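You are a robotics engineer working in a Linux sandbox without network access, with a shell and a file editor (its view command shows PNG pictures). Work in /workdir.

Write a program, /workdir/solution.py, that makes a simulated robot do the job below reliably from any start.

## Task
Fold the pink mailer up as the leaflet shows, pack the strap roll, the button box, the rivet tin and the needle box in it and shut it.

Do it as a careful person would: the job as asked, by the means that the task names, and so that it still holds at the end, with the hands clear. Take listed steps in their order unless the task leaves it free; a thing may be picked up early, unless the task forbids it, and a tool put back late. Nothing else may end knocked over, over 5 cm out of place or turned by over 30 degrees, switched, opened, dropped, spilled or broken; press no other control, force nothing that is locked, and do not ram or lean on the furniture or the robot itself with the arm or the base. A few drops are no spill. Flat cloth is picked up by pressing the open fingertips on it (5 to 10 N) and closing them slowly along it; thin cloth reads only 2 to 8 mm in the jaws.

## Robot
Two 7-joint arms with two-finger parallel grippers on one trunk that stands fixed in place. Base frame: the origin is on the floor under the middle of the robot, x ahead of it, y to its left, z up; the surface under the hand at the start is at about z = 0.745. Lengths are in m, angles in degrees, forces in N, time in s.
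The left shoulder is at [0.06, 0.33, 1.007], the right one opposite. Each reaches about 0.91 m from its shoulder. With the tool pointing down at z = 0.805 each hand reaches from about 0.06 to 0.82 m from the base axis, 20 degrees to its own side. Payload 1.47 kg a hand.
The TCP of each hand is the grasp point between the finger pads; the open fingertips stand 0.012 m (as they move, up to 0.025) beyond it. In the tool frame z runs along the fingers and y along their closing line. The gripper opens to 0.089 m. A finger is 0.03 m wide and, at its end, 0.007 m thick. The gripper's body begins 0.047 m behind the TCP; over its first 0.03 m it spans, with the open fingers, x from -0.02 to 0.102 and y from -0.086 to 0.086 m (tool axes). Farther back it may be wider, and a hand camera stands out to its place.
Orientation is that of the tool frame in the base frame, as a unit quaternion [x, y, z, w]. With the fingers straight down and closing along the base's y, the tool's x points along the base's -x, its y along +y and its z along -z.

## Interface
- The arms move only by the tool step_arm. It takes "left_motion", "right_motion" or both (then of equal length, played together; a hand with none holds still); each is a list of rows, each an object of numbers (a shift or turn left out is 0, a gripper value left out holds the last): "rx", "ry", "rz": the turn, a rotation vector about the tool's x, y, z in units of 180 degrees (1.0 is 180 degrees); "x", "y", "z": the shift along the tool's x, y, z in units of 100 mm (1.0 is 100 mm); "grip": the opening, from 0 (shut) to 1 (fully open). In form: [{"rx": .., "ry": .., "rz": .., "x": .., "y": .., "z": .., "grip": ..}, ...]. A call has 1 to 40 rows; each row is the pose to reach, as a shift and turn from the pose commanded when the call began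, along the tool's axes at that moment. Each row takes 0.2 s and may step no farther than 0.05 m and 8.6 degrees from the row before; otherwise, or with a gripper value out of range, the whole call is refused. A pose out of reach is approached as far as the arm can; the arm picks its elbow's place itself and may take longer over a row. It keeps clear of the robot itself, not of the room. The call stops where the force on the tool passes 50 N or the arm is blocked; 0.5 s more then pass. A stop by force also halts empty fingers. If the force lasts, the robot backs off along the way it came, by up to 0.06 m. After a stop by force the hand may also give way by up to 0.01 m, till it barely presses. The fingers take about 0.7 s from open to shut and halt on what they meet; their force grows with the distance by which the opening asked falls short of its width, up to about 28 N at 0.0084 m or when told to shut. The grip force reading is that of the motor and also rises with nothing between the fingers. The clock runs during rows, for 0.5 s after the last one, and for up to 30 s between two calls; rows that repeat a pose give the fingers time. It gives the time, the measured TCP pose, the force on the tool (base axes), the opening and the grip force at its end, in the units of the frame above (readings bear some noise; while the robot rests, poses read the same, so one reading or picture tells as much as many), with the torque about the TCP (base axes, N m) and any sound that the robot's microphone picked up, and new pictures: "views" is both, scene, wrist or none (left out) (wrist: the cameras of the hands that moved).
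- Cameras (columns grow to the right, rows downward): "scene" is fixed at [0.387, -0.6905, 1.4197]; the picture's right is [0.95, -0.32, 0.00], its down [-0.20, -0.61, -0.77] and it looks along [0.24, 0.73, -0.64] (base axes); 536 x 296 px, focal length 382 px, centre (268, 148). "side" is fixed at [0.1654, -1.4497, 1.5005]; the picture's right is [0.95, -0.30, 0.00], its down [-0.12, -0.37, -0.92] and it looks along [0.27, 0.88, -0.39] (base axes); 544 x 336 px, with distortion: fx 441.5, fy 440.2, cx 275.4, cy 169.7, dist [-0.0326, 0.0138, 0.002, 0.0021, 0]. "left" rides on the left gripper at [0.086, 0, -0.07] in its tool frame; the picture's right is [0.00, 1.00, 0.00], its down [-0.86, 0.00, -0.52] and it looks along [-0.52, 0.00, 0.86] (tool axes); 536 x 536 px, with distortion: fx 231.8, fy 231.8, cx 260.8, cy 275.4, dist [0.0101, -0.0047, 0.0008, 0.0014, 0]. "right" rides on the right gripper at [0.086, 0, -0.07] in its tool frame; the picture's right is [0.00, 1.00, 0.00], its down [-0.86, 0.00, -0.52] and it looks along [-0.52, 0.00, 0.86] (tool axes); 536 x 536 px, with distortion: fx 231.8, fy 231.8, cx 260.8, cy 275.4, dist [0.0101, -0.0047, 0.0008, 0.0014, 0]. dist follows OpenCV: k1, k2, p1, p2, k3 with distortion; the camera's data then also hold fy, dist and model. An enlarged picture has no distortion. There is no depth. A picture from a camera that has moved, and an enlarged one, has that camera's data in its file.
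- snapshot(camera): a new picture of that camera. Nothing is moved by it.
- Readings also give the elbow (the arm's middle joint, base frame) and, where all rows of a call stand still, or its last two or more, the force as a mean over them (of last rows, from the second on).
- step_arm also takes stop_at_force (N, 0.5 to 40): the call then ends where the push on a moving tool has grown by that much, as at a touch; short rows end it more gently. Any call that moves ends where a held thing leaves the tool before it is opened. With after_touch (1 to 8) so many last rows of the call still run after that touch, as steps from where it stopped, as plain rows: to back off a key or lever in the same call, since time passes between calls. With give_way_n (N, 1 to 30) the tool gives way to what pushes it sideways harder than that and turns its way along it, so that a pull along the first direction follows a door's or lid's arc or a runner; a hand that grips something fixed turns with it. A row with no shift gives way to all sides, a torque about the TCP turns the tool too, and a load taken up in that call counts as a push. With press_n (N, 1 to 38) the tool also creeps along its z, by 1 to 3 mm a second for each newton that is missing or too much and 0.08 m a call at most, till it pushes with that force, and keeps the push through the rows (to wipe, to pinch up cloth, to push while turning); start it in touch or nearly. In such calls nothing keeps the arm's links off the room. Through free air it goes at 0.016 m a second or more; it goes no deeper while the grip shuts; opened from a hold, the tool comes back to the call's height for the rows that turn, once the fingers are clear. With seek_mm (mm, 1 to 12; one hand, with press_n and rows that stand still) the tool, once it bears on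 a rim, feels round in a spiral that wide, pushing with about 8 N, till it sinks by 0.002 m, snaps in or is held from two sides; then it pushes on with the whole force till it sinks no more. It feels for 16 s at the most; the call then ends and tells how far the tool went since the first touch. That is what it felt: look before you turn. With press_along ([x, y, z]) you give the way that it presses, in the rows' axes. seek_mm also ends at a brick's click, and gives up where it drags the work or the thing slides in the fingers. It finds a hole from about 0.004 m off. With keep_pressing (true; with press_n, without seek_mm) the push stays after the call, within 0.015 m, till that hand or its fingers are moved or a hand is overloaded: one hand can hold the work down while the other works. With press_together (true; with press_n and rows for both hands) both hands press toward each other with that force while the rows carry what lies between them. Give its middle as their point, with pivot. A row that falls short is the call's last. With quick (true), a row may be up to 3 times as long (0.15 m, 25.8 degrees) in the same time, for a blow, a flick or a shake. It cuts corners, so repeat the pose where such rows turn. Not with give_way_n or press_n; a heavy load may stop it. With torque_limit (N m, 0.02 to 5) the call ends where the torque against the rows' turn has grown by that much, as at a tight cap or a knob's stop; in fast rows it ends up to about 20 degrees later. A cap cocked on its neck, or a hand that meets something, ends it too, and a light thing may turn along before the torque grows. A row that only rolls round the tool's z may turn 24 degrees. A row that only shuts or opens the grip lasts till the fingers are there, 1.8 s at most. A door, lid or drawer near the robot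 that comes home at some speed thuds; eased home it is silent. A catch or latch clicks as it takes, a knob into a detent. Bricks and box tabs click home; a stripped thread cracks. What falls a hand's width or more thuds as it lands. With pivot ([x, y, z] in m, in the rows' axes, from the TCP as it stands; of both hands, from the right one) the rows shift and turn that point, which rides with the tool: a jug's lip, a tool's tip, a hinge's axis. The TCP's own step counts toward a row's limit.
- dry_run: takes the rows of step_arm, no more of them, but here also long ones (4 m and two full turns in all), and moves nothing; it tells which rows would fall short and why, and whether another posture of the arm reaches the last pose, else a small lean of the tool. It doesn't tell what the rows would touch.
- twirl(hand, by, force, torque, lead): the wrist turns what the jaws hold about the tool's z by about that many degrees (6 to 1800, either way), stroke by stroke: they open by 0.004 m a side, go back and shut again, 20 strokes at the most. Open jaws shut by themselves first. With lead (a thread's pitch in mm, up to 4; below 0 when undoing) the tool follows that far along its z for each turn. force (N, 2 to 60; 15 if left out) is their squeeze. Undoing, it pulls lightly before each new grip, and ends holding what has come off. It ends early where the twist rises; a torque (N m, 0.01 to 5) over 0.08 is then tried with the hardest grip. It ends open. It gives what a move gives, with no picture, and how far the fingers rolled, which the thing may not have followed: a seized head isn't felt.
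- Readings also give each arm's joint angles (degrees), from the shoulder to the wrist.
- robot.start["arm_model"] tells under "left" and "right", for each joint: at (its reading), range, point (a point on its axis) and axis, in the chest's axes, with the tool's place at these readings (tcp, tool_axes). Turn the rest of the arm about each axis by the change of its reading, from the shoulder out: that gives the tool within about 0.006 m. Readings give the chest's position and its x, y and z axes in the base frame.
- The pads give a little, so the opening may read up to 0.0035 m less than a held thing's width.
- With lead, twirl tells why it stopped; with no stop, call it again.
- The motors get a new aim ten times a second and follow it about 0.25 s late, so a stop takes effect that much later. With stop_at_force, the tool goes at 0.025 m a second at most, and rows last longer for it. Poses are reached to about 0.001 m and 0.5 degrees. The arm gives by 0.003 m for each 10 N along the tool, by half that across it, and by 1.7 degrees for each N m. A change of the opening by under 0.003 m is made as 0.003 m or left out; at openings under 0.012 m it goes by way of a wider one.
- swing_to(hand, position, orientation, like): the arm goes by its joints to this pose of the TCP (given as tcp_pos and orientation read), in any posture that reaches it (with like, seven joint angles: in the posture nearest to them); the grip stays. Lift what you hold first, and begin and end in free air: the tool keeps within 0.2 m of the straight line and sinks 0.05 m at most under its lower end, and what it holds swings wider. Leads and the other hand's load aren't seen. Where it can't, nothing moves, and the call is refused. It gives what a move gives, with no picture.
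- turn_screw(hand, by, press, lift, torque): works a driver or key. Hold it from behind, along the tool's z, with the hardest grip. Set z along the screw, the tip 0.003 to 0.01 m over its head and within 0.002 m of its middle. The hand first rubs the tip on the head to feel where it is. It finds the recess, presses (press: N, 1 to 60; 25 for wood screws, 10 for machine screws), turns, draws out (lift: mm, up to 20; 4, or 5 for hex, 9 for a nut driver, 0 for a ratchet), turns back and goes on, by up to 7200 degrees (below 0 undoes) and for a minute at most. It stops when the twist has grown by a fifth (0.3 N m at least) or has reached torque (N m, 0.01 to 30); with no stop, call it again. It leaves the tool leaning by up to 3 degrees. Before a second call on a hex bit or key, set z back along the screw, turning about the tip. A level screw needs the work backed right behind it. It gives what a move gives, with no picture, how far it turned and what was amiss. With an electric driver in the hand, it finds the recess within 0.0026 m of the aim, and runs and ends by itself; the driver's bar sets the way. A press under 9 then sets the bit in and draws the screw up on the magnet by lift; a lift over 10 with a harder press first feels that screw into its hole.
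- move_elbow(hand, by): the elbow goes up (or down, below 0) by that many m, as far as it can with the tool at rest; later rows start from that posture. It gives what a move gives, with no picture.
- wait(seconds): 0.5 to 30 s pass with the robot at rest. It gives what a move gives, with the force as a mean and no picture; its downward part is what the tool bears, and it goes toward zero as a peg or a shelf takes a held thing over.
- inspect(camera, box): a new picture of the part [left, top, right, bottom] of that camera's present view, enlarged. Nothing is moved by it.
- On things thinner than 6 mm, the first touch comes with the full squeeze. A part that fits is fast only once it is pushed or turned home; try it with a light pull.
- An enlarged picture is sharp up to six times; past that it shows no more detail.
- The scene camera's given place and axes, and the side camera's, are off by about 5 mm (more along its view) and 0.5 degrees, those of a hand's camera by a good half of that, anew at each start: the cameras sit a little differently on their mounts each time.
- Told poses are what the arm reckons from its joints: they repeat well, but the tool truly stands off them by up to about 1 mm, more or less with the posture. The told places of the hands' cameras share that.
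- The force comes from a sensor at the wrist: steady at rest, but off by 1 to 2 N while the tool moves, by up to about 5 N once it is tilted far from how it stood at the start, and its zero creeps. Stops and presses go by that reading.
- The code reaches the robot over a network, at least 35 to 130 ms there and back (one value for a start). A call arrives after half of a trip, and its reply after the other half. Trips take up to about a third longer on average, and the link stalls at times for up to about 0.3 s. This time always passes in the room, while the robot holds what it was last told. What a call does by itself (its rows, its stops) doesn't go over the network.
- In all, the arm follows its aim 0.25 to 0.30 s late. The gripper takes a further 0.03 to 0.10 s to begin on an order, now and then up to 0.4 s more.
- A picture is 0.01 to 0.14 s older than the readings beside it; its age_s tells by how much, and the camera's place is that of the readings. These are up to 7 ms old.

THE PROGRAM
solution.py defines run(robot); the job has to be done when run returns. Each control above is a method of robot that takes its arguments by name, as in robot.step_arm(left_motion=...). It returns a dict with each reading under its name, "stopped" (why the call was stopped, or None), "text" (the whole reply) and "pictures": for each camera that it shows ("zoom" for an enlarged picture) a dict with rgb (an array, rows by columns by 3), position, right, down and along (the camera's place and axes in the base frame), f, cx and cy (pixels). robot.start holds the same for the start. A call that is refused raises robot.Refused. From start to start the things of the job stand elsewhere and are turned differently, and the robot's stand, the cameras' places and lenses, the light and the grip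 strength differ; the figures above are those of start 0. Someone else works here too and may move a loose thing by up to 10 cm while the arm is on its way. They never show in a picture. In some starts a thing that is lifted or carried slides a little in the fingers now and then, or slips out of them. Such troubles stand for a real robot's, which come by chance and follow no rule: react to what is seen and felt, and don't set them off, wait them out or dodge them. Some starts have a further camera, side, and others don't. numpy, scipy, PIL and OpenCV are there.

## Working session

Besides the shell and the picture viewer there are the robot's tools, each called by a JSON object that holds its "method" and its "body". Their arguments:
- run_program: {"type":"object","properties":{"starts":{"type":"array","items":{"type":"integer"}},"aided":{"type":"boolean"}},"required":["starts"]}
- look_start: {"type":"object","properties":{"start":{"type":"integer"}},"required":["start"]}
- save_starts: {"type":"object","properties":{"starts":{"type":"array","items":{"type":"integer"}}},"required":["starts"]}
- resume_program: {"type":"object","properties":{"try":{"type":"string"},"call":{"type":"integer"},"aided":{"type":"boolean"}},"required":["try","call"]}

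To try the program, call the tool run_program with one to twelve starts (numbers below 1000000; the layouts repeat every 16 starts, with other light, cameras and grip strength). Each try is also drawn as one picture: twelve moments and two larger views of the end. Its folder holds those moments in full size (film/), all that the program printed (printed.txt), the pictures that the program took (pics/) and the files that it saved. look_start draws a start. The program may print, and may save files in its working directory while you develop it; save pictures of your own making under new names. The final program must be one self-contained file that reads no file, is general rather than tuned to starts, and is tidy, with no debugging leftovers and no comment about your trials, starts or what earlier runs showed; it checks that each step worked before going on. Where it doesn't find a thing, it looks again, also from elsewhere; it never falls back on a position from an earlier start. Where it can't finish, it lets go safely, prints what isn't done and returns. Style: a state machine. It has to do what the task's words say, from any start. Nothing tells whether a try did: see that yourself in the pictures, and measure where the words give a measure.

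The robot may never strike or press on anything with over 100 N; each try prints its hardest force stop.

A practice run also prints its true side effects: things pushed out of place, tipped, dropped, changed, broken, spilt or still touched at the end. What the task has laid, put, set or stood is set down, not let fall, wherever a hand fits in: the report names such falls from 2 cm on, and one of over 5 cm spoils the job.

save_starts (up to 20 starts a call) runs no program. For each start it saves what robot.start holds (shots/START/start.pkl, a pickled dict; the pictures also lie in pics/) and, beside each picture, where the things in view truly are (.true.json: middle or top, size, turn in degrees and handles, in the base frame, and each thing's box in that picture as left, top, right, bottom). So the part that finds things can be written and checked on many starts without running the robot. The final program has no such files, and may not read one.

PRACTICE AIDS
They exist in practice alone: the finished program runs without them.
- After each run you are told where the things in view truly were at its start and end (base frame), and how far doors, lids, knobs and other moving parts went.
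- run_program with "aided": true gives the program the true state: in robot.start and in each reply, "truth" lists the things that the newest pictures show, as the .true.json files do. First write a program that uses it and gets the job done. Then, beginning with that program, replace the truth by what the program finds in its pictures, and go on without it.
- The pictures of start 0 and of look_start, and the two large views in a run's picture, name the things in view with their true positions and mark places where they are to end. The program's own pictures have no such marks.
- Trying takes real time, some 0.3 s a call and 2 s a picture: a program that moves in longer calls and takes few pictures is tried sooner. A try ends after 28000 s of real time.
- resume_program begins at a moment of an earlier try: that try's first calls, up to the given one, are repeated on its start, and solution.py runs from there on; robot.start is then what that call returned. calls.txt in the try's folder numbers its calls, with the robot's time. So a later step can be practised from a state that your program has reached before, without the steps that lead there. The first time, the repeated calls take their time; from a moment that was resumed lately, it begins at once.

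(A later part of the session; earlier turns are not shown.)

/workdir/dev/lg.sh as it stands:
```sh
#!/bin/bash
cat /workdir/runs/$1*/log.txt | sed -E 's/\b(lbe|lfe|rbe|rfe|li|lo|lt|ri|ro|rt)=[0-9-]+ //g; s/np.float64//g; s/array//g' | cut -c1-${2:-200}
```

```bash
cd /workdir; for n in 117 205 210; do echo "#### $n"; bash dev/lg.sh 076_start$n 175 | sed -n '/== pack/,/== wings/p' | grep -v "^== \(pack\|lift\|stow\)" | sed -E 's/\| [^|]*\| [^|]*\| L/| L/'; done
```

```text
#### 117
== fetch 332.7
338 item strap roll (([653.9, 360.1, 750. ]), 40) e 0.7[([0.653, 0.358, 0.76], 0)] | L -0.4 0.3 -0.6 R -0.1 0.3 0.0 
338 room 21.5 | L -0.4 0.3 -0.6 R -0.1 0.3 0.0 
340 item strap roll (([652.5, 359.2, 750. ]), 40) e 1.0[([0.653, 0.358, 0.76], 0)] | L -0.2 0.1 -0.4 R -0.3 -0.1 -0.2 
340 room 21.0 | L -0.2 0.1 -0.4 R -0.3 -0.1 -0.2 
342 close at 0.0 | L -0.6 0.3 -0.8 R -0.3 0.2 -0.3 
348 SEEN 499.7 16.1 y2.2  mis 0.01 | L -0.8 0.1 -1.2 R -0.2 0.4 -0.3 
357 set down -2.0 w 52.4 | L -0.5 -0.3 -0.6 R -0.3 0.2 0.0 
== fetch 363.0
366 item button box (([567.6, 391.9, 750. ]), 158) e 1.6[([0.568, 0.39, 0.759], 0)] | L -0.1 0.4 0.2 R -0.2 0.2 -0.3 
366 room 629.2 | L -0.1 0.4 0.2 R -0.2 0.2 -0.3 
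367 item button box (([567.3, 391.6, 750. ]), 156) e 1.5[([0.568, 0.39, 0.759], 0)] | L -0.1 0.3 0.3 R -0.2 0.3 -0.1 
367 room 628.8 | L -0.1 0.3 0.3 R -0.2 0.3 -0.1 
370 close at 0.0 | L -0.3 0.2 0.2 R -0.3 0.0 0.1 
376 SEEN 499.9 15.6 y2.2  mis 0.01 | L -0.1 0.5 -0.5 R -0.3 0.1 0.0 
384 set down 4.3 w 59.2 | L -0.5 0.4 -0.1 R -0.2 0.4 0.0 
== fetch 388.9
397 item rivet tin (([ 634.6, -343.3,  750. ]), -40) e 0.2[([0.634, -0.345, 0.759], 0)] | L -0.3 0.2 -0.5 R -0.5 -0.1 0.2 
397 room 36.4 | L -0.3 0.2 -0.5 R -0.5 -0.1 0.2 
398 item rivet tin (([ 634.1, -343.3,  750. ]), -40) e 0.3[([0.634, -0.345, 0.759], 0)] | L -0.1 0.4 -0.2 R -0.2 -0.3 0.0 
398 room 35.5 | L -0.1 0.4 -0.2 R -0.2 -0.3 0.0 
401 close at 0.0 | L -0.1 0.4 -0.3 R -0.1 0.2 0.0 
404 TROUBLE the item slipped out of the jaws | L -0.2 0.5 -0.4 R 0.1 0.0 0.0 stopped in row 3 (right hand): the held thing left the tool; the command
== recover 404.4
419 SEEN 496.7 14.9 y3.8  mis 0.02 | L -0.2 0.5 -0.2 R -0.4 0.4 -0.1 
== fetch 419.1
433 item rivet tin (([ 650.7, -320.8,  750. ]), -60) e 0.4[([0.65, -0.323, 0.759], 0)] | L -0.5 0.8 -0.3 R -0.3 0.2 0.3 
433 room 38.7 | L -0.5 0.8 -0.3 R -0.3 0.2 0.3 
436 item rivet tin (([ 649.7, -319.5,  750. ]), -60) e 0.2[([0.65, -0.323, 0.759], 0)] | L -0.3 0.9 -0.2 R -0.4 0.5 0.2 
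436 room 37.8 | L -0.3 0.9 -0.2 R -0.4 0.5 0.2 
438 close at 4.8 | L -0.1 0.6 0.0 R -0.3 -0.7 0.4 
442 TROUBLE the rivet tin is not in the jaws | L -0.4 0.7 -0.3 R -1.7 1.2 13.8 stopped in row 5 (right hand): the held thing left the tool; the comma
== recover 441.9
457 SEEN 497.1 15.0 y3.8  mis 0.01 | L -0.2 0.3 0.2 R -0.2 0.3 -0.1 stopped in row 4 (right hand): the held thing left the tool; the commanded pose is now
== fetch 457.4
472 item rivet tin (([ 645. , -326.6,  750. ]), -28) e 0.3[([0.645, -0.329, 0.759], 0)] | L -0.2 0.6 0.1 R -0.1 0.3 0.4 
472 room 48.8 | L -0.2 0.6 0.1 R -0.1 0.3 0.4 
473 item rivet tin (([ 644.3, -327. ,  750. ]), -28) e 0.4[([0.645, -0.329, 0.759], 0)] | L -0.3 0.4 -0.3 R -0.1 0.3 0.0 
473 room 47.9 | L -0.3 0.4 -0.3 R -0.1 0.3 0.0 
476 close at 0.0 | L -0.4 0.4 -0.2 R -0.3 -0.3 0.5 
482 SEEN 497.4 14.9 y4.3  mis 0.01 | L -0.3 0.3 -0.3 R -0.1 0.2 -0.7 
491 set down -0.6 w 49.2 | L -0.4 0.4 -0.1 R -0.2 0.4 -0.1 
== fetch 497.3
500 item needle box (([ 546.5, -327. ,  750. ]), -13) e 0.8[([0.546, -0.328, 0.758], 0)] | L -0.5 0.4 -0.2 R -0.2 0.6 -0.2 
500 room inf | L -0.5 0.4 -0.2 R -0.2 0.6 -0.2 
501 item needle box (([ 546.5, -326.4,  750. ]), -13) e 0.9[([0.546, -0.328, 0.758], 0)] | L -0.5 0.4 -0.3 R -0.2 0.5 0.3 
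501 room inf | L -0.5 0.4 -0.3 R -0.2 0.5 0.3 
504 close at 0.0 | L -0.4 0.4 -0.3 R -0.1 0.4 0.0 
508 SEEN 497.3 15.3 y4.4  mis 0.01 | L -0.7 0.5 -0.1 R 0.0 0.9 0.1 
516 set down -1.3 w 30.8 | L -0.5 0.5 -0.1 R -0.1 0.1 0.7 
== check_contents 522.7
530 in box strap roll [34.3 37.3  3. ] 1.0[([34., 36., 13.])] | L -0.4 0.7 -0.4 R -0.1 0.6 -0.5 
530 in box button box [-24.3  39.6   3. ] 1.0[([-25.,  39.,  12.])] | L -0.4 0.7 -0.4 R -0.1 0.6 -0.5 
530 in box rivet tin [ 28.  -35.5   3. ] 5.0[([ 34., -34.,  12.])] | L -0.4 0.7 -0.4 R -0.1 0.6 -0.5 
530 in box needle box [-22.5 -39.4   3. ] 1.9[([-24., -40.,  11.])] | L -0.4 0.7 -0.4 R -0.1 0.6 -0.5 
530 SEEN 496.8 15.3 y3.8  mis 0.02 | L -0.4 0.7 -0.4 R -0.1 0.6 -0.5 
== wings 529.8
#### 205
== fetch 346.2
352 item strap roll (([597.1, 268. , 750. ]), 40) e 0.6[([0.596, 0.268, 0.76], 0)] | L 0.1 0.0 0.4 R -0.4 -0.4 0.1 
352 room 21.7 | L 0.1 0.0 0.4 R -0.4 -0.4 0.1 
355 item strap roll (([597.3, 268. , 750. ]), 40) e 0.7[([0.596, 0.268, 0.76], 0)] | L 0.3 -0.2 0.2 R -0.3 -0.4 -0.1 
355 room 21.6 | L 0.3 -0.2 0.2 R -0.3 -0.4 -0.1 
357 close at 0.0 | L 0.6 -0.3 0.6 R -0.4 -0.2 0.0 
363 SEEN 493.3 -75.3 y5.2  mis 0.00 | L 0.9 -0.1 0.4 R -0.7 -0.4 0.1 
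371 set down 0.5 w 52.5 | L 1.0 0.1 0.7 R -0.3 -0.2 -0.2 
== fetch 377.3
381 item button box (([507.7, 286.6, 750. ]), 166) e 1.6[([0.508, 0.286, 0.759], 0)] | L 0.6 0.4 0.9 R -0.4 -0.3 -0.1 
381 room 618.3 | L 0.6 0.4 0.9 R -0.4 -0.3 -0.1 
382 item button box (([507.2, 286.3, 750. ]), 166) e 1.6[([0.508, 0.286, 0.759], 0)] | L 0.7 0.5 0.7 R -0.4 -0.3 -0.1 
382 room 618.0 | L 0.7 0.5 0.7 R -0.4 -0.3 -0.1 
385 close at 0.0 | L 0.4 1.0 0.8 R -0.4 -0.2 -0.1 
391 SEEN 494.1 -75.5 y5.1  mis 0.00 | L 0.7 0.1 -0.2 R -0.4 -0.4 0.1 
401 set down 0.9 w 60.1 | L 0.2 0.1 1.3 R -0.3 -0.2 -0.1 
== fetch 406.8
415 item rivet tin (([ 603.5, -403.2,  750. ]), -40) e 0.2[([0.603, -0.405, 0.759], 0)] | L 0.7 0.4 0.7 R -0.5 -0.2 0.0 
415 room 28.5 | L 0.7 0.4 0.7 R -0.5 -0.2 0.0 
416 item rivet tin (([ 602.6, -402.8,  750. ]), -40) e 0.5[([0.603, -0.405, 0.759], 0)] | L 0.6 0.3 0.6 R -0.4 -0.3 -0.1 
416 room 27.2 | L 0.6 0.3 0.6 R -0.4 -0.3 -0.1 
420 close at 0.0 | L 0.5 0.2 0.6 R -0.2 -0.2 -0.2 
424 SEEN 493.0 -76.0 y7.2  mis 0.00 | L 0.6 0.3 0.1 R -0.1 -0.3 -0.7 
434 set down -1.2 w 49.7 | L 0.7 0.1 0.4 R -0.2 -0.2 -0.1 
== fetch 441.1
444 item needle box (([ 515.4, -421.6,  750. ]), 8) e 0.9[([0.515, -0.422, 0.758], 0)] | L 0.8 0.0 0.0 R -0.3 -0.1 -0.3 
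444 room inf | L 0.8 0.0 0.0 R -0.3 -0.1 -0.3 
445 item needle box (([ 515.3, -421.7,  750. ]), 9) e 1.2[([0.515, -0.422, 0.758], 0)] | L 0.4 -0.2 0.1 R -0.4 -0.1 0.0 
445 room inf | L 0.4 -0.2 0.1 R -0.4 -0.1 0.0 
448 close at 0.0 | L 0.7 0.2 0.2 R -0.3 -0.1 -0.1 
452 SEEN 493.4 -75.8 y7.2  mis 0.00 | L 0.7 0.3 0.4 R -0.2 -0.3 -0.3 
460 set down 0.6 w 30.4 | L 0.5 0.3 0.2 R -0.3 -0.3 0.5 
== check_contents 465.2
472 in box strap roll [31.8 36.   3. ] 0.9[([31., 36., 13.])] | L 0.8 0.4 0.1 R -0.3 -0.3 0.0 
472 in box button box [-24.4  38.5   3. ] 1.5[([-26.,  39.,  12.])] | L 0.8 0.4 0.1 R -0.3 -0.3 0.0 
472 in box rivet tin [ 28.4 -37.5   3. ] 5.8[([ 35., -34.,  12.])] | L 0.8 0.4 0.1 R -0.3 -0.3 0.0 
472 in box needle box [-21.9 -38.    3. ] 2.6[([-23., -38.,  11.])] | L 0.8 0.4 0.1 R -0.3 -0.3 0.0 
472 SEEN 492.9 -76.0 y6.4  mis 0.02 | L 0.8 0.4 0.1 R -0.3 -0.3 0.0 
== wings 472.3
#### 210
== fetch 335.5
339 item strap roll (([541.8, 391.6, 750. ]), 40) e 0.6[([0.542, 0.392, 0.76], 0)] | L 0.7 0.3 0.1 R 0.7 0.0 0.2 
339 room 25.7 | L 0.7 0.3 0.1 R 0.7 0.0 0.2 
341 item strap roll (([542. , 391.5, 750. ]), 40) e 1.0[([0.542, 0.392, 0.76], 0)] | L 0.4 0.0 0.4 R 0.7 -0.2 0.1 
341 room 25.4 | L 0.4 0.0 0.4 R 0.7 -0.2 0.1 
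343 close at 0.0 | L 0.8 -0.2 0.4 R 0.6 -0.4 0.1 
348 SEEN 489.0 44.0 y-0.9  mis 0.00 | L 0.7 0.0 -0.2 R 0.5 -0.4 0.2 
356 set down 2.0 w 51.7 | L 0.3 -0.1 0.3 R 0.6 0.0 0.0 
== fetch 360.5
364 item button box (([451.4, 384.2, 750. ]), 183) e 1.5[([0.452, 0.384, 0.759], 0)] | L 0.3 -0.2 -0.3 R 0.6 -0.1 0.1 
364 room 620.9 | L 0.3 -0.2 -0.3 R 0.6 -0.1 0.1 
365 item button box (([451.1, 383.9, 750. ]), 182) e 1.4[([0.452, 0.384, 0.759], 0)] | L 0.5 -0.4 0.1 R 0.9 -0.3 -0.1 
365 room 620.6 | L 0.5 -0.4 0.1 R 0.9 -0.3 -0.1 
367 close at 0.0 | L 0.6 -0.3 0.4 R 1.0 -0.2 0.2 
374 SEEN 489.7 43.3 y-0.9  mis 0.00 | L 0.7 -0.1 0.0 R 0.4 -0.3 -0.3 
382 set down 0.7 w 59.6 | L 0.5 0.0 0.8 R 0.6 -0.5 0.3 
== fetch 386.9
395 item rivet tin (([ 550.6, -305.9,  750. ]), -40) e 0.3[([0.551, -0.307, 0.759], 0)] | L 0.3 -0.1 0.3 R 0.8 -0.5 0.2 
395 room 27.6 | L 0.3 -0.1 0.3 R 0.8 -0.5 0.2 
396 item rivet tin (([ 550.1, -305.7,  750. ]), -40) e 0.5[([0.551, -0.307, 0.759], 0)] | L 0.4 0.2 0.1 R 0.9 0.0 0.5 
396 room 27.0 | L 0.4 0.2 0.1 R 0.9 0.0 0.5 
398 close at 0.0 | L 0.4 0.1 0.2 R 0.6 -0.4 0.1 
404 SEEN 490.7 44.0 y0.5  mis 0.01 | L 0.5 0.2 0.2 R 0.6 -0.5 -0.1 
413 set down -0.0 w 49.1 | L 0.8 -0.1 0.4 R 0.7 -0.4 0.3 
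== fetch 418.2
422 item needle box (([ 464.3, -334.7,  750. ]), 15) e 1.0[([0.466, -0.335, 0.758], 0)] | L 0.6 -0.1 0.4 R 0.6 -0.4 0.2 
422 room inf | L 0.6 -0.1 0.4 R 0.6 -0.4 0.2 
423 item needle box (([ 489. , -337.8,  750. ]), 16) e 5.1[([0.496, -0.338, 0.758], 0)] | L 0.5 0.1 0.3 R 0.7 -0.1 -0.1 
423 room inf | L 0.5 0.1 0.3 R 0.7 -0.1 -0.1 
425 item needle box (([ 494. , -338.5,  750. ]), 18) e 1.8[([0.495, -0.338, 0.758], 0)] | L 0.4 0.3 0.4 R 0.7 -0.2 -0.1 
425 room inf | L 0.4 0.3 0.4 R 0.7 -0.2 -0.1 
427 item needle box (([ 494.5, -338.3,  750. ]), 21) e 1.6[([0.495, -0.338, 0.758], 0)] | L 0.4 0.3 0.3 R 0.5 -0.5 0.1 
427 room inf | L 0.4 0.3 0.3 R 0.5 -0.5 0.1 
430 close at 0.0 | L 0.5 0.1 0.3 R 0.6 -0.2 0.2 
435 SEEN 491.2 43.7 y0.7  mis 0.01 | L 0.4 0.0 0.4 R 0.7 -0.4 0.1 
444 set down 0.8 w 30.4 | L 0.5 0.0 0.4 R 0.9 -0.4 0.5 
== check_contents 449.3
459 in box strap roll [28.8 37.5  3. ] 1.4[([29., 37., 13.])] | L 0.6 0.0 0.4 R 0.9 -0.1 0.4 
459 in box button box [-27.4  37.6   3. ] 1.5[([-27.,  38.,  12.])] | L 0.6 0.0 0.4 R 0.9 -0.1 0.4 
459 in box rivet tin [ 28.3 -30.7   3. ] 4.9[([ 34., -33.,  12.])] | L 0.6 0.0 0.4 R 0.9 -0.1 0.4 
459 in box needle box [-24.2 -36.2   3. ] 1.9[([-24., -37.,  11.])] | L 0.6 0.0 0.4 R 0.9 -0.1 0.4 
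459 SEEN 490.7 43.7 y-1.1  mis 0.01 | L 0.6 0.0 0.4 R 0.9 -0.1 0.4 
== wings 458.8
```

```bash
cd /workdir; for d in runs/076*; do echo "$(basename $d): $(grep -h 'set down' $d/log.txt | sed -E 's/.*set down ([-0-9.]+) w ([0-9.]+).*/\1(\2)/' | tr '\n' ' ') room $(grep -h ' room' $d/log.txt | sed -E 's/.*room ([-0-9.inf]+).*/\1/' | tr '\n' ' ') close $(grep -h 'close at' $d/log.txt | sed -E 's/.*close at ([-0-9.]+).*/\1/' | tr '\n' ' ')"; done
```

```text
076_start117: -2.0(52.4) 4.3(59.2) -0.6(49.2) -1.3(30.8)  room 21.5 21.0 629.2 628.8 36.4 35.5 38.7 37.8 48.8 47.9 inf inf  close 0.0 0.0 0.0 4.8 0.0 0.0 
076_start124: 2.1(51.7) 1.0(59.9) 6.1(49.7) 0.1(30.8)  room 25.9 25.2 620.9 620.7 28.2 27.3 inf inf  close 0.0 0.0 0.0 0.0 
076_start127: -0.0(52.0) 3.5(59.2) -0.3(49.1) -0.6(30.8)  room 20.8 20.7 651.8 651.8 32.1 30.9 inf inf  close 0.0 0.0 0.0 0.0 
076_start154: 1.1(52.0) -0.7(60.0) 6.8(49.6) 0.5(30.4)  room 22.8 22.5 572.2 572.7 33.5 32.3 inf inf  close 0.0 0.0 0.0 0.0 
076_start200: -0.8(52.5) -0.7(60.0) 7.8(49.6) -0.3(30.7)  room 32.1 31.4 573.9 574.1 29.2 28.2 inf inf  close 0.0 0.0 0.0 0.0 
076_start201: 0.7(52.4) -1.1(60.0) 6.9(49.8) -0.5(30.8)  room 25.8 25.2 602.2 602.0 34.4 33.3 inf inf  close 0.0 0.0 0.0 0.0 
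076_start203: 2.0(52.0) 0.4(59.6) -0.5(49.6) 3.4(29.2)  room 23.9 23.5 642.0 642.1 28.8 28.4 inf inf inf inf  close 0.0 0.0 0.0 0.0 
076_start204: 0.8(52.5) -2.7(60.3) -0.4(49.6) -0.3(30.7)  room 26.9 26.3 619.2 619.4 28.2 27.6 inf inf  close 0.0 0.0 0.0 0.0 
076_start205: 0.5(52.5) 0.9(60.1) -1.2(49.7) 0.6(30.4)  room 21.7 21.6 618.3 618.0 28.5 27.2 inf inf  close 0.0 0.0 0.0 0.0 
076_start208: -1.4(52.0) -0.5(59.8) -0.3(49.3) 0.4(30.3)  room 22.8 22.7 596.3 596.2 31.9 31.3 inf inf  close 0.0 0.0 0.0 0.0 
076_start210: 2.0(51.7) 0.7(59.6) -0.0(49.1) 0.8(30.4)  room 25.7 25.4 620.9 620.6 27.6 27.0 inf inf inf inf  close 0.0 0.0 0.0 0.0 
076_start211: -0.6(52.4) 1.5(59.5) -0.1(49.6) 2.5(30.0)  room 30.2 29.5 592.9 592.9 28.2 27.2 inf inf  close 0.0 0.0 0.0 0.0 
```

```bash
cd /workdir; cat dev/see2.py; cat dev/clear.py; for n in 124 154 200 201; do echo "#### $n"; bash dev/lg.sh 076_start$n 175 | grep "set down\|in box" | sed -E 's/\| [^|]*\| [^|]*\| L/| L/'; done
```

```text
# ---------------------------------------------------------------- the things to pack

class Item:
    """A flat box or round thing: its size, its colour, and where and how it is set in the mailer."""

    def __init__(self, size, colour, place, lean=0, tilt=0, roll=0, shiny=False):
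        self.size, self.colour, self.place = size, colour, place
        self.lean, self.tilt, self.roll = lean, tilt, roll
        self.round = size[0] == size[1]
        self.width = size[0] if roll else size[1]
        outline = [(cos(a), sin(a)) for a in range(0, 360, 10)] if self.round else rectangle(-1, 1, -1, 1)
        self.corners = np.vstack([lifted(np.array(outline) * size[:2] / 2, z) for z in (size[2] if shiny else 0, size[2])])


ITEMS = {
    "strap roll": Item((52, 52, 20), lambda v: (v.blue > .11) & (v.red > -.05) & (v.blue > v.red + .07) & (v.light < -.4), (30, 33), lean=-4, tilt=18),
    "button box": Item((40, 60, 18), lambda v: (v.blue < -.6) & (v.red - v.blue / 4 < .75) & (v.red + v.blue < -.3), (-27, 37), lean=-6),
    "rivet tin": Item((50, 50, 18), lambda v: (np.abs(v.red - .12) < .09) & (np.abs(v.blue - .095) < .095) & (v.light > -1.2) | v.white,
                      (31, -33), lean=-4, tilt=18, shiny=True),
    "needle box": Item((30, 75, 17), lambda v: (v.red < -.22) & (v.blue > .03) & (v.light > -1.2), (-25, -37), tilt=-8, roll=90),
}
TRAY = TABLE + 5
GAP = 15                                # by how much the jaws are wider than an item as they come down on it
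ROSE = np.array([(cos(a), sin(a)) for a in range(0, 360, 10)]).T


def match_item(view, item, outline, z):
    """The place at which the item's silhouette best fits an outline in the picture, and by how many mm the two differ."""
    extent, middle = (outline @ ROSE).max(axis=0) + .5, view.on_plane(outline, z + item.size[2] / 2).mean(axis=0)
    gaps = lambda p: (view.project(Frame(*p, z).point(item.corners)) @ ROSE).max(axis=0) - extent
    start = min(([*middle[:2], yaw] for yaw in ([0] if item.round else range(-90, 90, 15))), key=lambda p: np.std(gaps(p)))
    found = least_squares(gaps, start, x_scale=[1, 1, 2], loss="soft_l1", max_nfev=20)
    return Frame(*found.x, z), np.sqrt(np.mean(found.fun ** 2)) * ((middle - view.place) @ view.axes[:, 2]) / view.K[0, 0]


def find_item(views, item, z=TRAY):
    """Place of the item as it stands on a level surface, and how badly it fits (in mm); the place is None if nothing is like it."""
    best = None, 7
    for view in views:
        mask = cv2.morphologyEx((item.colour(view) * view.clear).astype(np.uint8), cv2.MORPH_OPEN, np.ones((3, 3), np.uint8))
        for contour in cv2.findContours(mask, cv2.RETR_EXTERNAL, cv2.CHAIN_APPROX_SIMPLE)[0]:
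            outline = cv2.convexHull(contour)[:, 0].astype(float)
            ground = view.on_plane(outline, z + item.size[2])
            share = cv2.contourArea(ground[:, :2].astype(np.float32)) / (item.size[0] * item.size[1])
            in_reach = np.all((ground[:, 0] > 250) & (ground[:, 0] < 820) & (np.abs(ground[:, 1]) < 700))
            if in_reach and .3 < share < 3 and cv2.contourArea(contour) > .6 * cv2.contourArea(cv2.convexHull(contour)):
                best = min(best, match_item(view, item, outline, z), key=lambda found: found[1])
    return best


def finger_room(item, spot, others):
    """How far the open fingers round an item stay clear of the other items, given as name: spot."""
    pads = [(a, e * (item.width / 2 + b), 0) for a in np.linspace(-15 - item.size[2] * sin(item.tilt), 15, 5) for b in (2, GAP / 2 + 10) for e in (1, -1)]
    pads = spot.point(np.array(pads) @ turn("z", item.roll).T)
    outlines = [cv2.convexHull(at.point(ITEMS[name].corners)[:, :2].astype(np.float32)) for name, at in others.items() if at]
    return min((-cv2.pointPolygonTest(outline, (x, y), True) for outline in outlines for x, y, _ in pads), default=np.inf)
import sys; sys.path.insert(0,'/workdir/dev'); sys.path.insert(0,'/tmp')
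from fake import *
globals().update({k:v for k,v in G.items() if not k.startswith('__')})
from scipy.spatial import cKDTree
def grid(*r,st=4): return np.stack(np.meshgrid(*[np.linspace(a,b,max(2,int(abs(b-a)/st)+1)) for a,b in r]),-1).reshape(-1,len(r))
def tube(a,b,z0,z1,p=2.):
    g=grid((0,360),(z0,z1),st=5); c,s=cos(g[:,0]),sin(g[:,0]); k=(abs(c)**p+abs(s)**p)**(-1/p); return np.column_stack([a*c*k,b*s*k,g[:,1]])
def hand(w):
    t=tip_length(w); P={}
    g=grid((-15,15),(0,1),(0,44),st=3.7); f=np.column_stack([g[:,0],w/2+g[:,1]*(7+g[:,2]/8),t-g[:,2]]); P['f+']=f; P['f-']=f*[1,-1,1]
    g=grid((-12,12),(0,1),(0,1),st=.12); g=g[np.isin(g[:,0],np.unique(g[:,0])[::33])]
    top=min(w/2+50,86); d=t+47
    k=np.column_stack([g[:,0],(w/2+g[:,1]*14)*(1-g[:,2])+g[:,2]*(10+g[:,1]*(top-10)),t-44-g[:,2]*26]); k2=np.column_stack([g[:,0],top+(50-top)*g[:,2],t-70-g[:,2]*20])
    k=np.vstack([k,k2]); P['knuckle']=np.vstack([k,k*[1,-1,1]])
    P['body']=np.vstack([tube(20,50,-47,-60,3),tube(30,55,-60,-75,3),tube(37,55,-75,-130,3)])
    P['black']=grid((-58,-37),(-20,20),(-117,-80))
    P['cam']=np.vstack([grid((73,105),(-17,17),(-96,-62),st=5),np.linspace([80,0,-90],[37,0,-120],12)])
    P['wrist']=tube(45,45,-130,-260)
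    return P
def card(model):
    out={}
    for name,(R,sh) in placements(model).items():
        o=np.array(PANELS[name][3],np.float32); g=grid(*zip(o.min(0),o.max(0)),st=3)
        g=g[[cv2.pointPolygonTest(o,tuple(map(float,p)),False)>=0 for p in g]]; out[name]=lifted(g,1.5)@R.T+sh
    return out
_c={}
def near(pose,model,only=None,skip=(),limit=8):
    key=tuple(sorted(model.items()))
    if key not in _c: _c[key]={n:cKDTree(p) for n,p in card(model).items()}
    res=[]
    for part,pts in hand(pose.width).items():
        W=pose.p+pts@pose.R.T
        if W[:,2].min()-TABLE<(3 if part[0]=='f' else 25): res.append('%s/table %.0f'%(part,W[:,2].min()-TABLE))
        for n,tree in _c[key].items():
            if (only and not any(o in n for o in only)) or any(s in part+'/'+n for s in skip): continue
            d=tree.query(W,distance_upper_bound=limit+2)[0].min()-1.5
            if d<limit: res.append('%s/%s %.0f'%(part,n,d))
    return res
def hands(a,b,limit=12):
    res=[]
    for n,p in hand(a.width).items():
        t=cKDTree(a.p+p@a.R.T)
        for m,q in hand(b.width).items():
            d=t.query(b.p+q@b.R.T,distance_upper_bound=limit)[0].min()
            if d<limit: res.append('%s|%s %.0f'%(n,m,d))
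    return res
k=K['left']
def natural(pose,sw=0):
    p=pose.p/1000; w=p-.24*pose.R[:,2]; az=np.degrees(np.arctan2(w[1]-.33,w[0]-.06)); best=None
    for j5,j7 in((0,-120),(0,0),(70,-120),(-70,0),(70,120)):
        q=np.radians([-az,10,sw,125,j5,45,j7])
        for it in range(40):
            t,r,P,J=jac(k,q); e=np.r_[p-t,.3*cv2.Rodrigues(pose.R@r.T)[0].ravel()]; J[3:]*=.3; J[:,2]=0
            dq=J.T@np.linalg.solve(J@J.T+1e-5*np.eye(6),e); q=q+dq*min(1,.3/abs(dq).max())
            if np.linalg.norm(e)<1e-4: break
        d=(np.degrees(q)+180)%360-180
        if np.linalg.norm(e)<1e-3 and abs(d[0])<100 and 0<d[3]<180 and (best is None or abs(d[4])<abs(best[4])): best=d
        if best is not None and best[5]>0: break
    return best
def joints(f,places=((465,-130),(465,75),(500,0))):
    return ' | '.join('-' if d is None else '%d %d %d %d'%tuple(d[3:]) for d in [natural(f(Frame(x,y,0))) for x,y in places])
B=Frame(480,0,0); M=dict(x=480,y=0,yaw=0)
#### 124
349 set down 2.1 w 51.7 | L -0.5 -0.3 0.7 R 0.1 -0.1 -0.1 
378 set down 1.0 w 59.9 | L -0.4 -0.1 1.3 R -0.5 -0.2 0.1 
408 set down 6.1 w 49.7 | L -0.4 -0.4 0.1 R 0.9 -0.1 0.6 
434 set down 0.1 w 30.8 | L -0.2 -0.3 0.0 R -0.7 -0.3 0.6 
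448 in box strap roll [30.5 30.9  3. ] 1.3[([30., 30., 13.])] | L -0.2 -0.6 0.1 R 0.0 0.1 -0.4 
448 in box button box [-22.9  35.    3. ] 1.3[([-23.,  34.,  12.])] | L -0.2 -0.6 0.1 R 0.0 0.1 -0.4 
448 in box rivet tin [ 29.  -29.6   3. ] 5.2[([ 35., -32.,  12.])] | L -0.2 -0.6 0.1 R 0.0 0.1 -0.4 
448 in box needle box [-22.5 -34.    3. ] 2.1[([-23., -37.,  11.])] | L -0.2 -0.6 0.1 R 0.0 0.1 -0.4 
#### 154
353 set down 1.1 w 52.0 | L 0.3 0.4 1.0 R 0.2 0.2 -0.5 
384 set down -0.7 w 60.0 | L -0.3 0.3 1.5 R 0.2 0.2 -0.6 
414 set down 6.8 w 49.6 | L 0.2 0.1 0.4 R 0.0 0.0 -0.6 
437 set down 0.5 w 30.4 | L -0.2 0.3 0.0 R 0.3 0.4 -0.1 
451 in box strap roll [27.2 28.9  3. ] 0.7[([28., 30., 13.])] | L 0.0 0.2 -0.1 R 0.3 0.6 -0.5 
451 in box button box [-29.9  33.2   3. ] 1.0[([-30.,  35.,  12.])] | L 0.0 0.2 -0.1 R 0.3 0.6 -0.5 
451 in box rivet tin [ 26.8 -36.4   3. ] 5.1[([ 34., -32.,  12.])] | L 0.0 0.2 -0.1 R 0.3 0.6 -0.5 
451 in box needle box [-23.8 -37.5   3. ] 2.2[([-24., -36.,  11.])] | L 0.0 0.2 -0.1 R 0.3 0.6 -0.5 
#### 200
360 set down -0.8 w 52.5 | L 0.0 1.0 0.8 R 0.2 0.7 0.3 
389 set down -0.7 w 60.0 | L -0.1 0.7 0.6 R -0.2 0.3 0.0 
417 set down 7.8 w 49.6 | L -0.8 0.5 0.4 R -0.1 0.8 0.6 
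442 set down -0.3 w 30.7 | L -0.3 0.5 0.2 R 0.5 0.2 0.5 
455 in box strap roll [28.9 30.5  3. ] 0.7[([28., 31., 13.])] | L -0.6 1.1 0.3 R 0.2 -0.1 0.2 
455 in box button box [-24.3  34.6   3. ] 1.0[([-26.,  36.,  12.])] | L -0.6 1.1 0.3 R 0.2 -0.1 0.2 
455 in box rivet tin [ 28.5 -37.6   3. ] 5.9[([ 34., -34.,  12.])] | L -0.6 1.1 0.3 R 0.2 -0.1 0.2 
455 in box needle box [-21.7 -37.7   3. ] 2.0[([-24., -36.,  11.])] | L -0.6 1.1 0.3 R 0.2 -0.1 0.2 
#### 201
357 set down 0.7 w 52.4 | L 0.2 0.2 0.9 R 0.4 -0.3 0.1 
385 set down -1.1 w 60.0 | L -0.1 0.2 2.0 R 0.7 -0.2 -0.5 
414 set down 6.9 w 49.8 | L 0.6 0.3 0.7 R 0.9 -0.6 -0.1 
437 set down -0.5 w 30.8 | L 0.3 -0.1 1.0 R 1.0 0.2 0.3 
449 in box strap roll [30.5 30.3  3. ] 0.8[([30., 32., 13.])] | L 0.4 -0.1 1.0 R 0.9 -0.3 -0.3 
449 in box button box [-26.8  32.9   3. ] 1.0[([-28.,  36.,  12.])] | L 0.4 -0.1 1.0 R 0.9 -0.3 -0.3 
449 in box rivet tin [ 28.2 -36.8   3. ] 4.5[([ 34., -33.,  12.])] | L 0.4 -0.1 1.0 R 0.9 -0.3 -0.3 
449 in box needle box [-23.6 -37.6   3. ] 2.3[([-24., -35.,  11.])] | L 0.4 -0.1 1.0 R 0.9 -0.3 -0.3 
```

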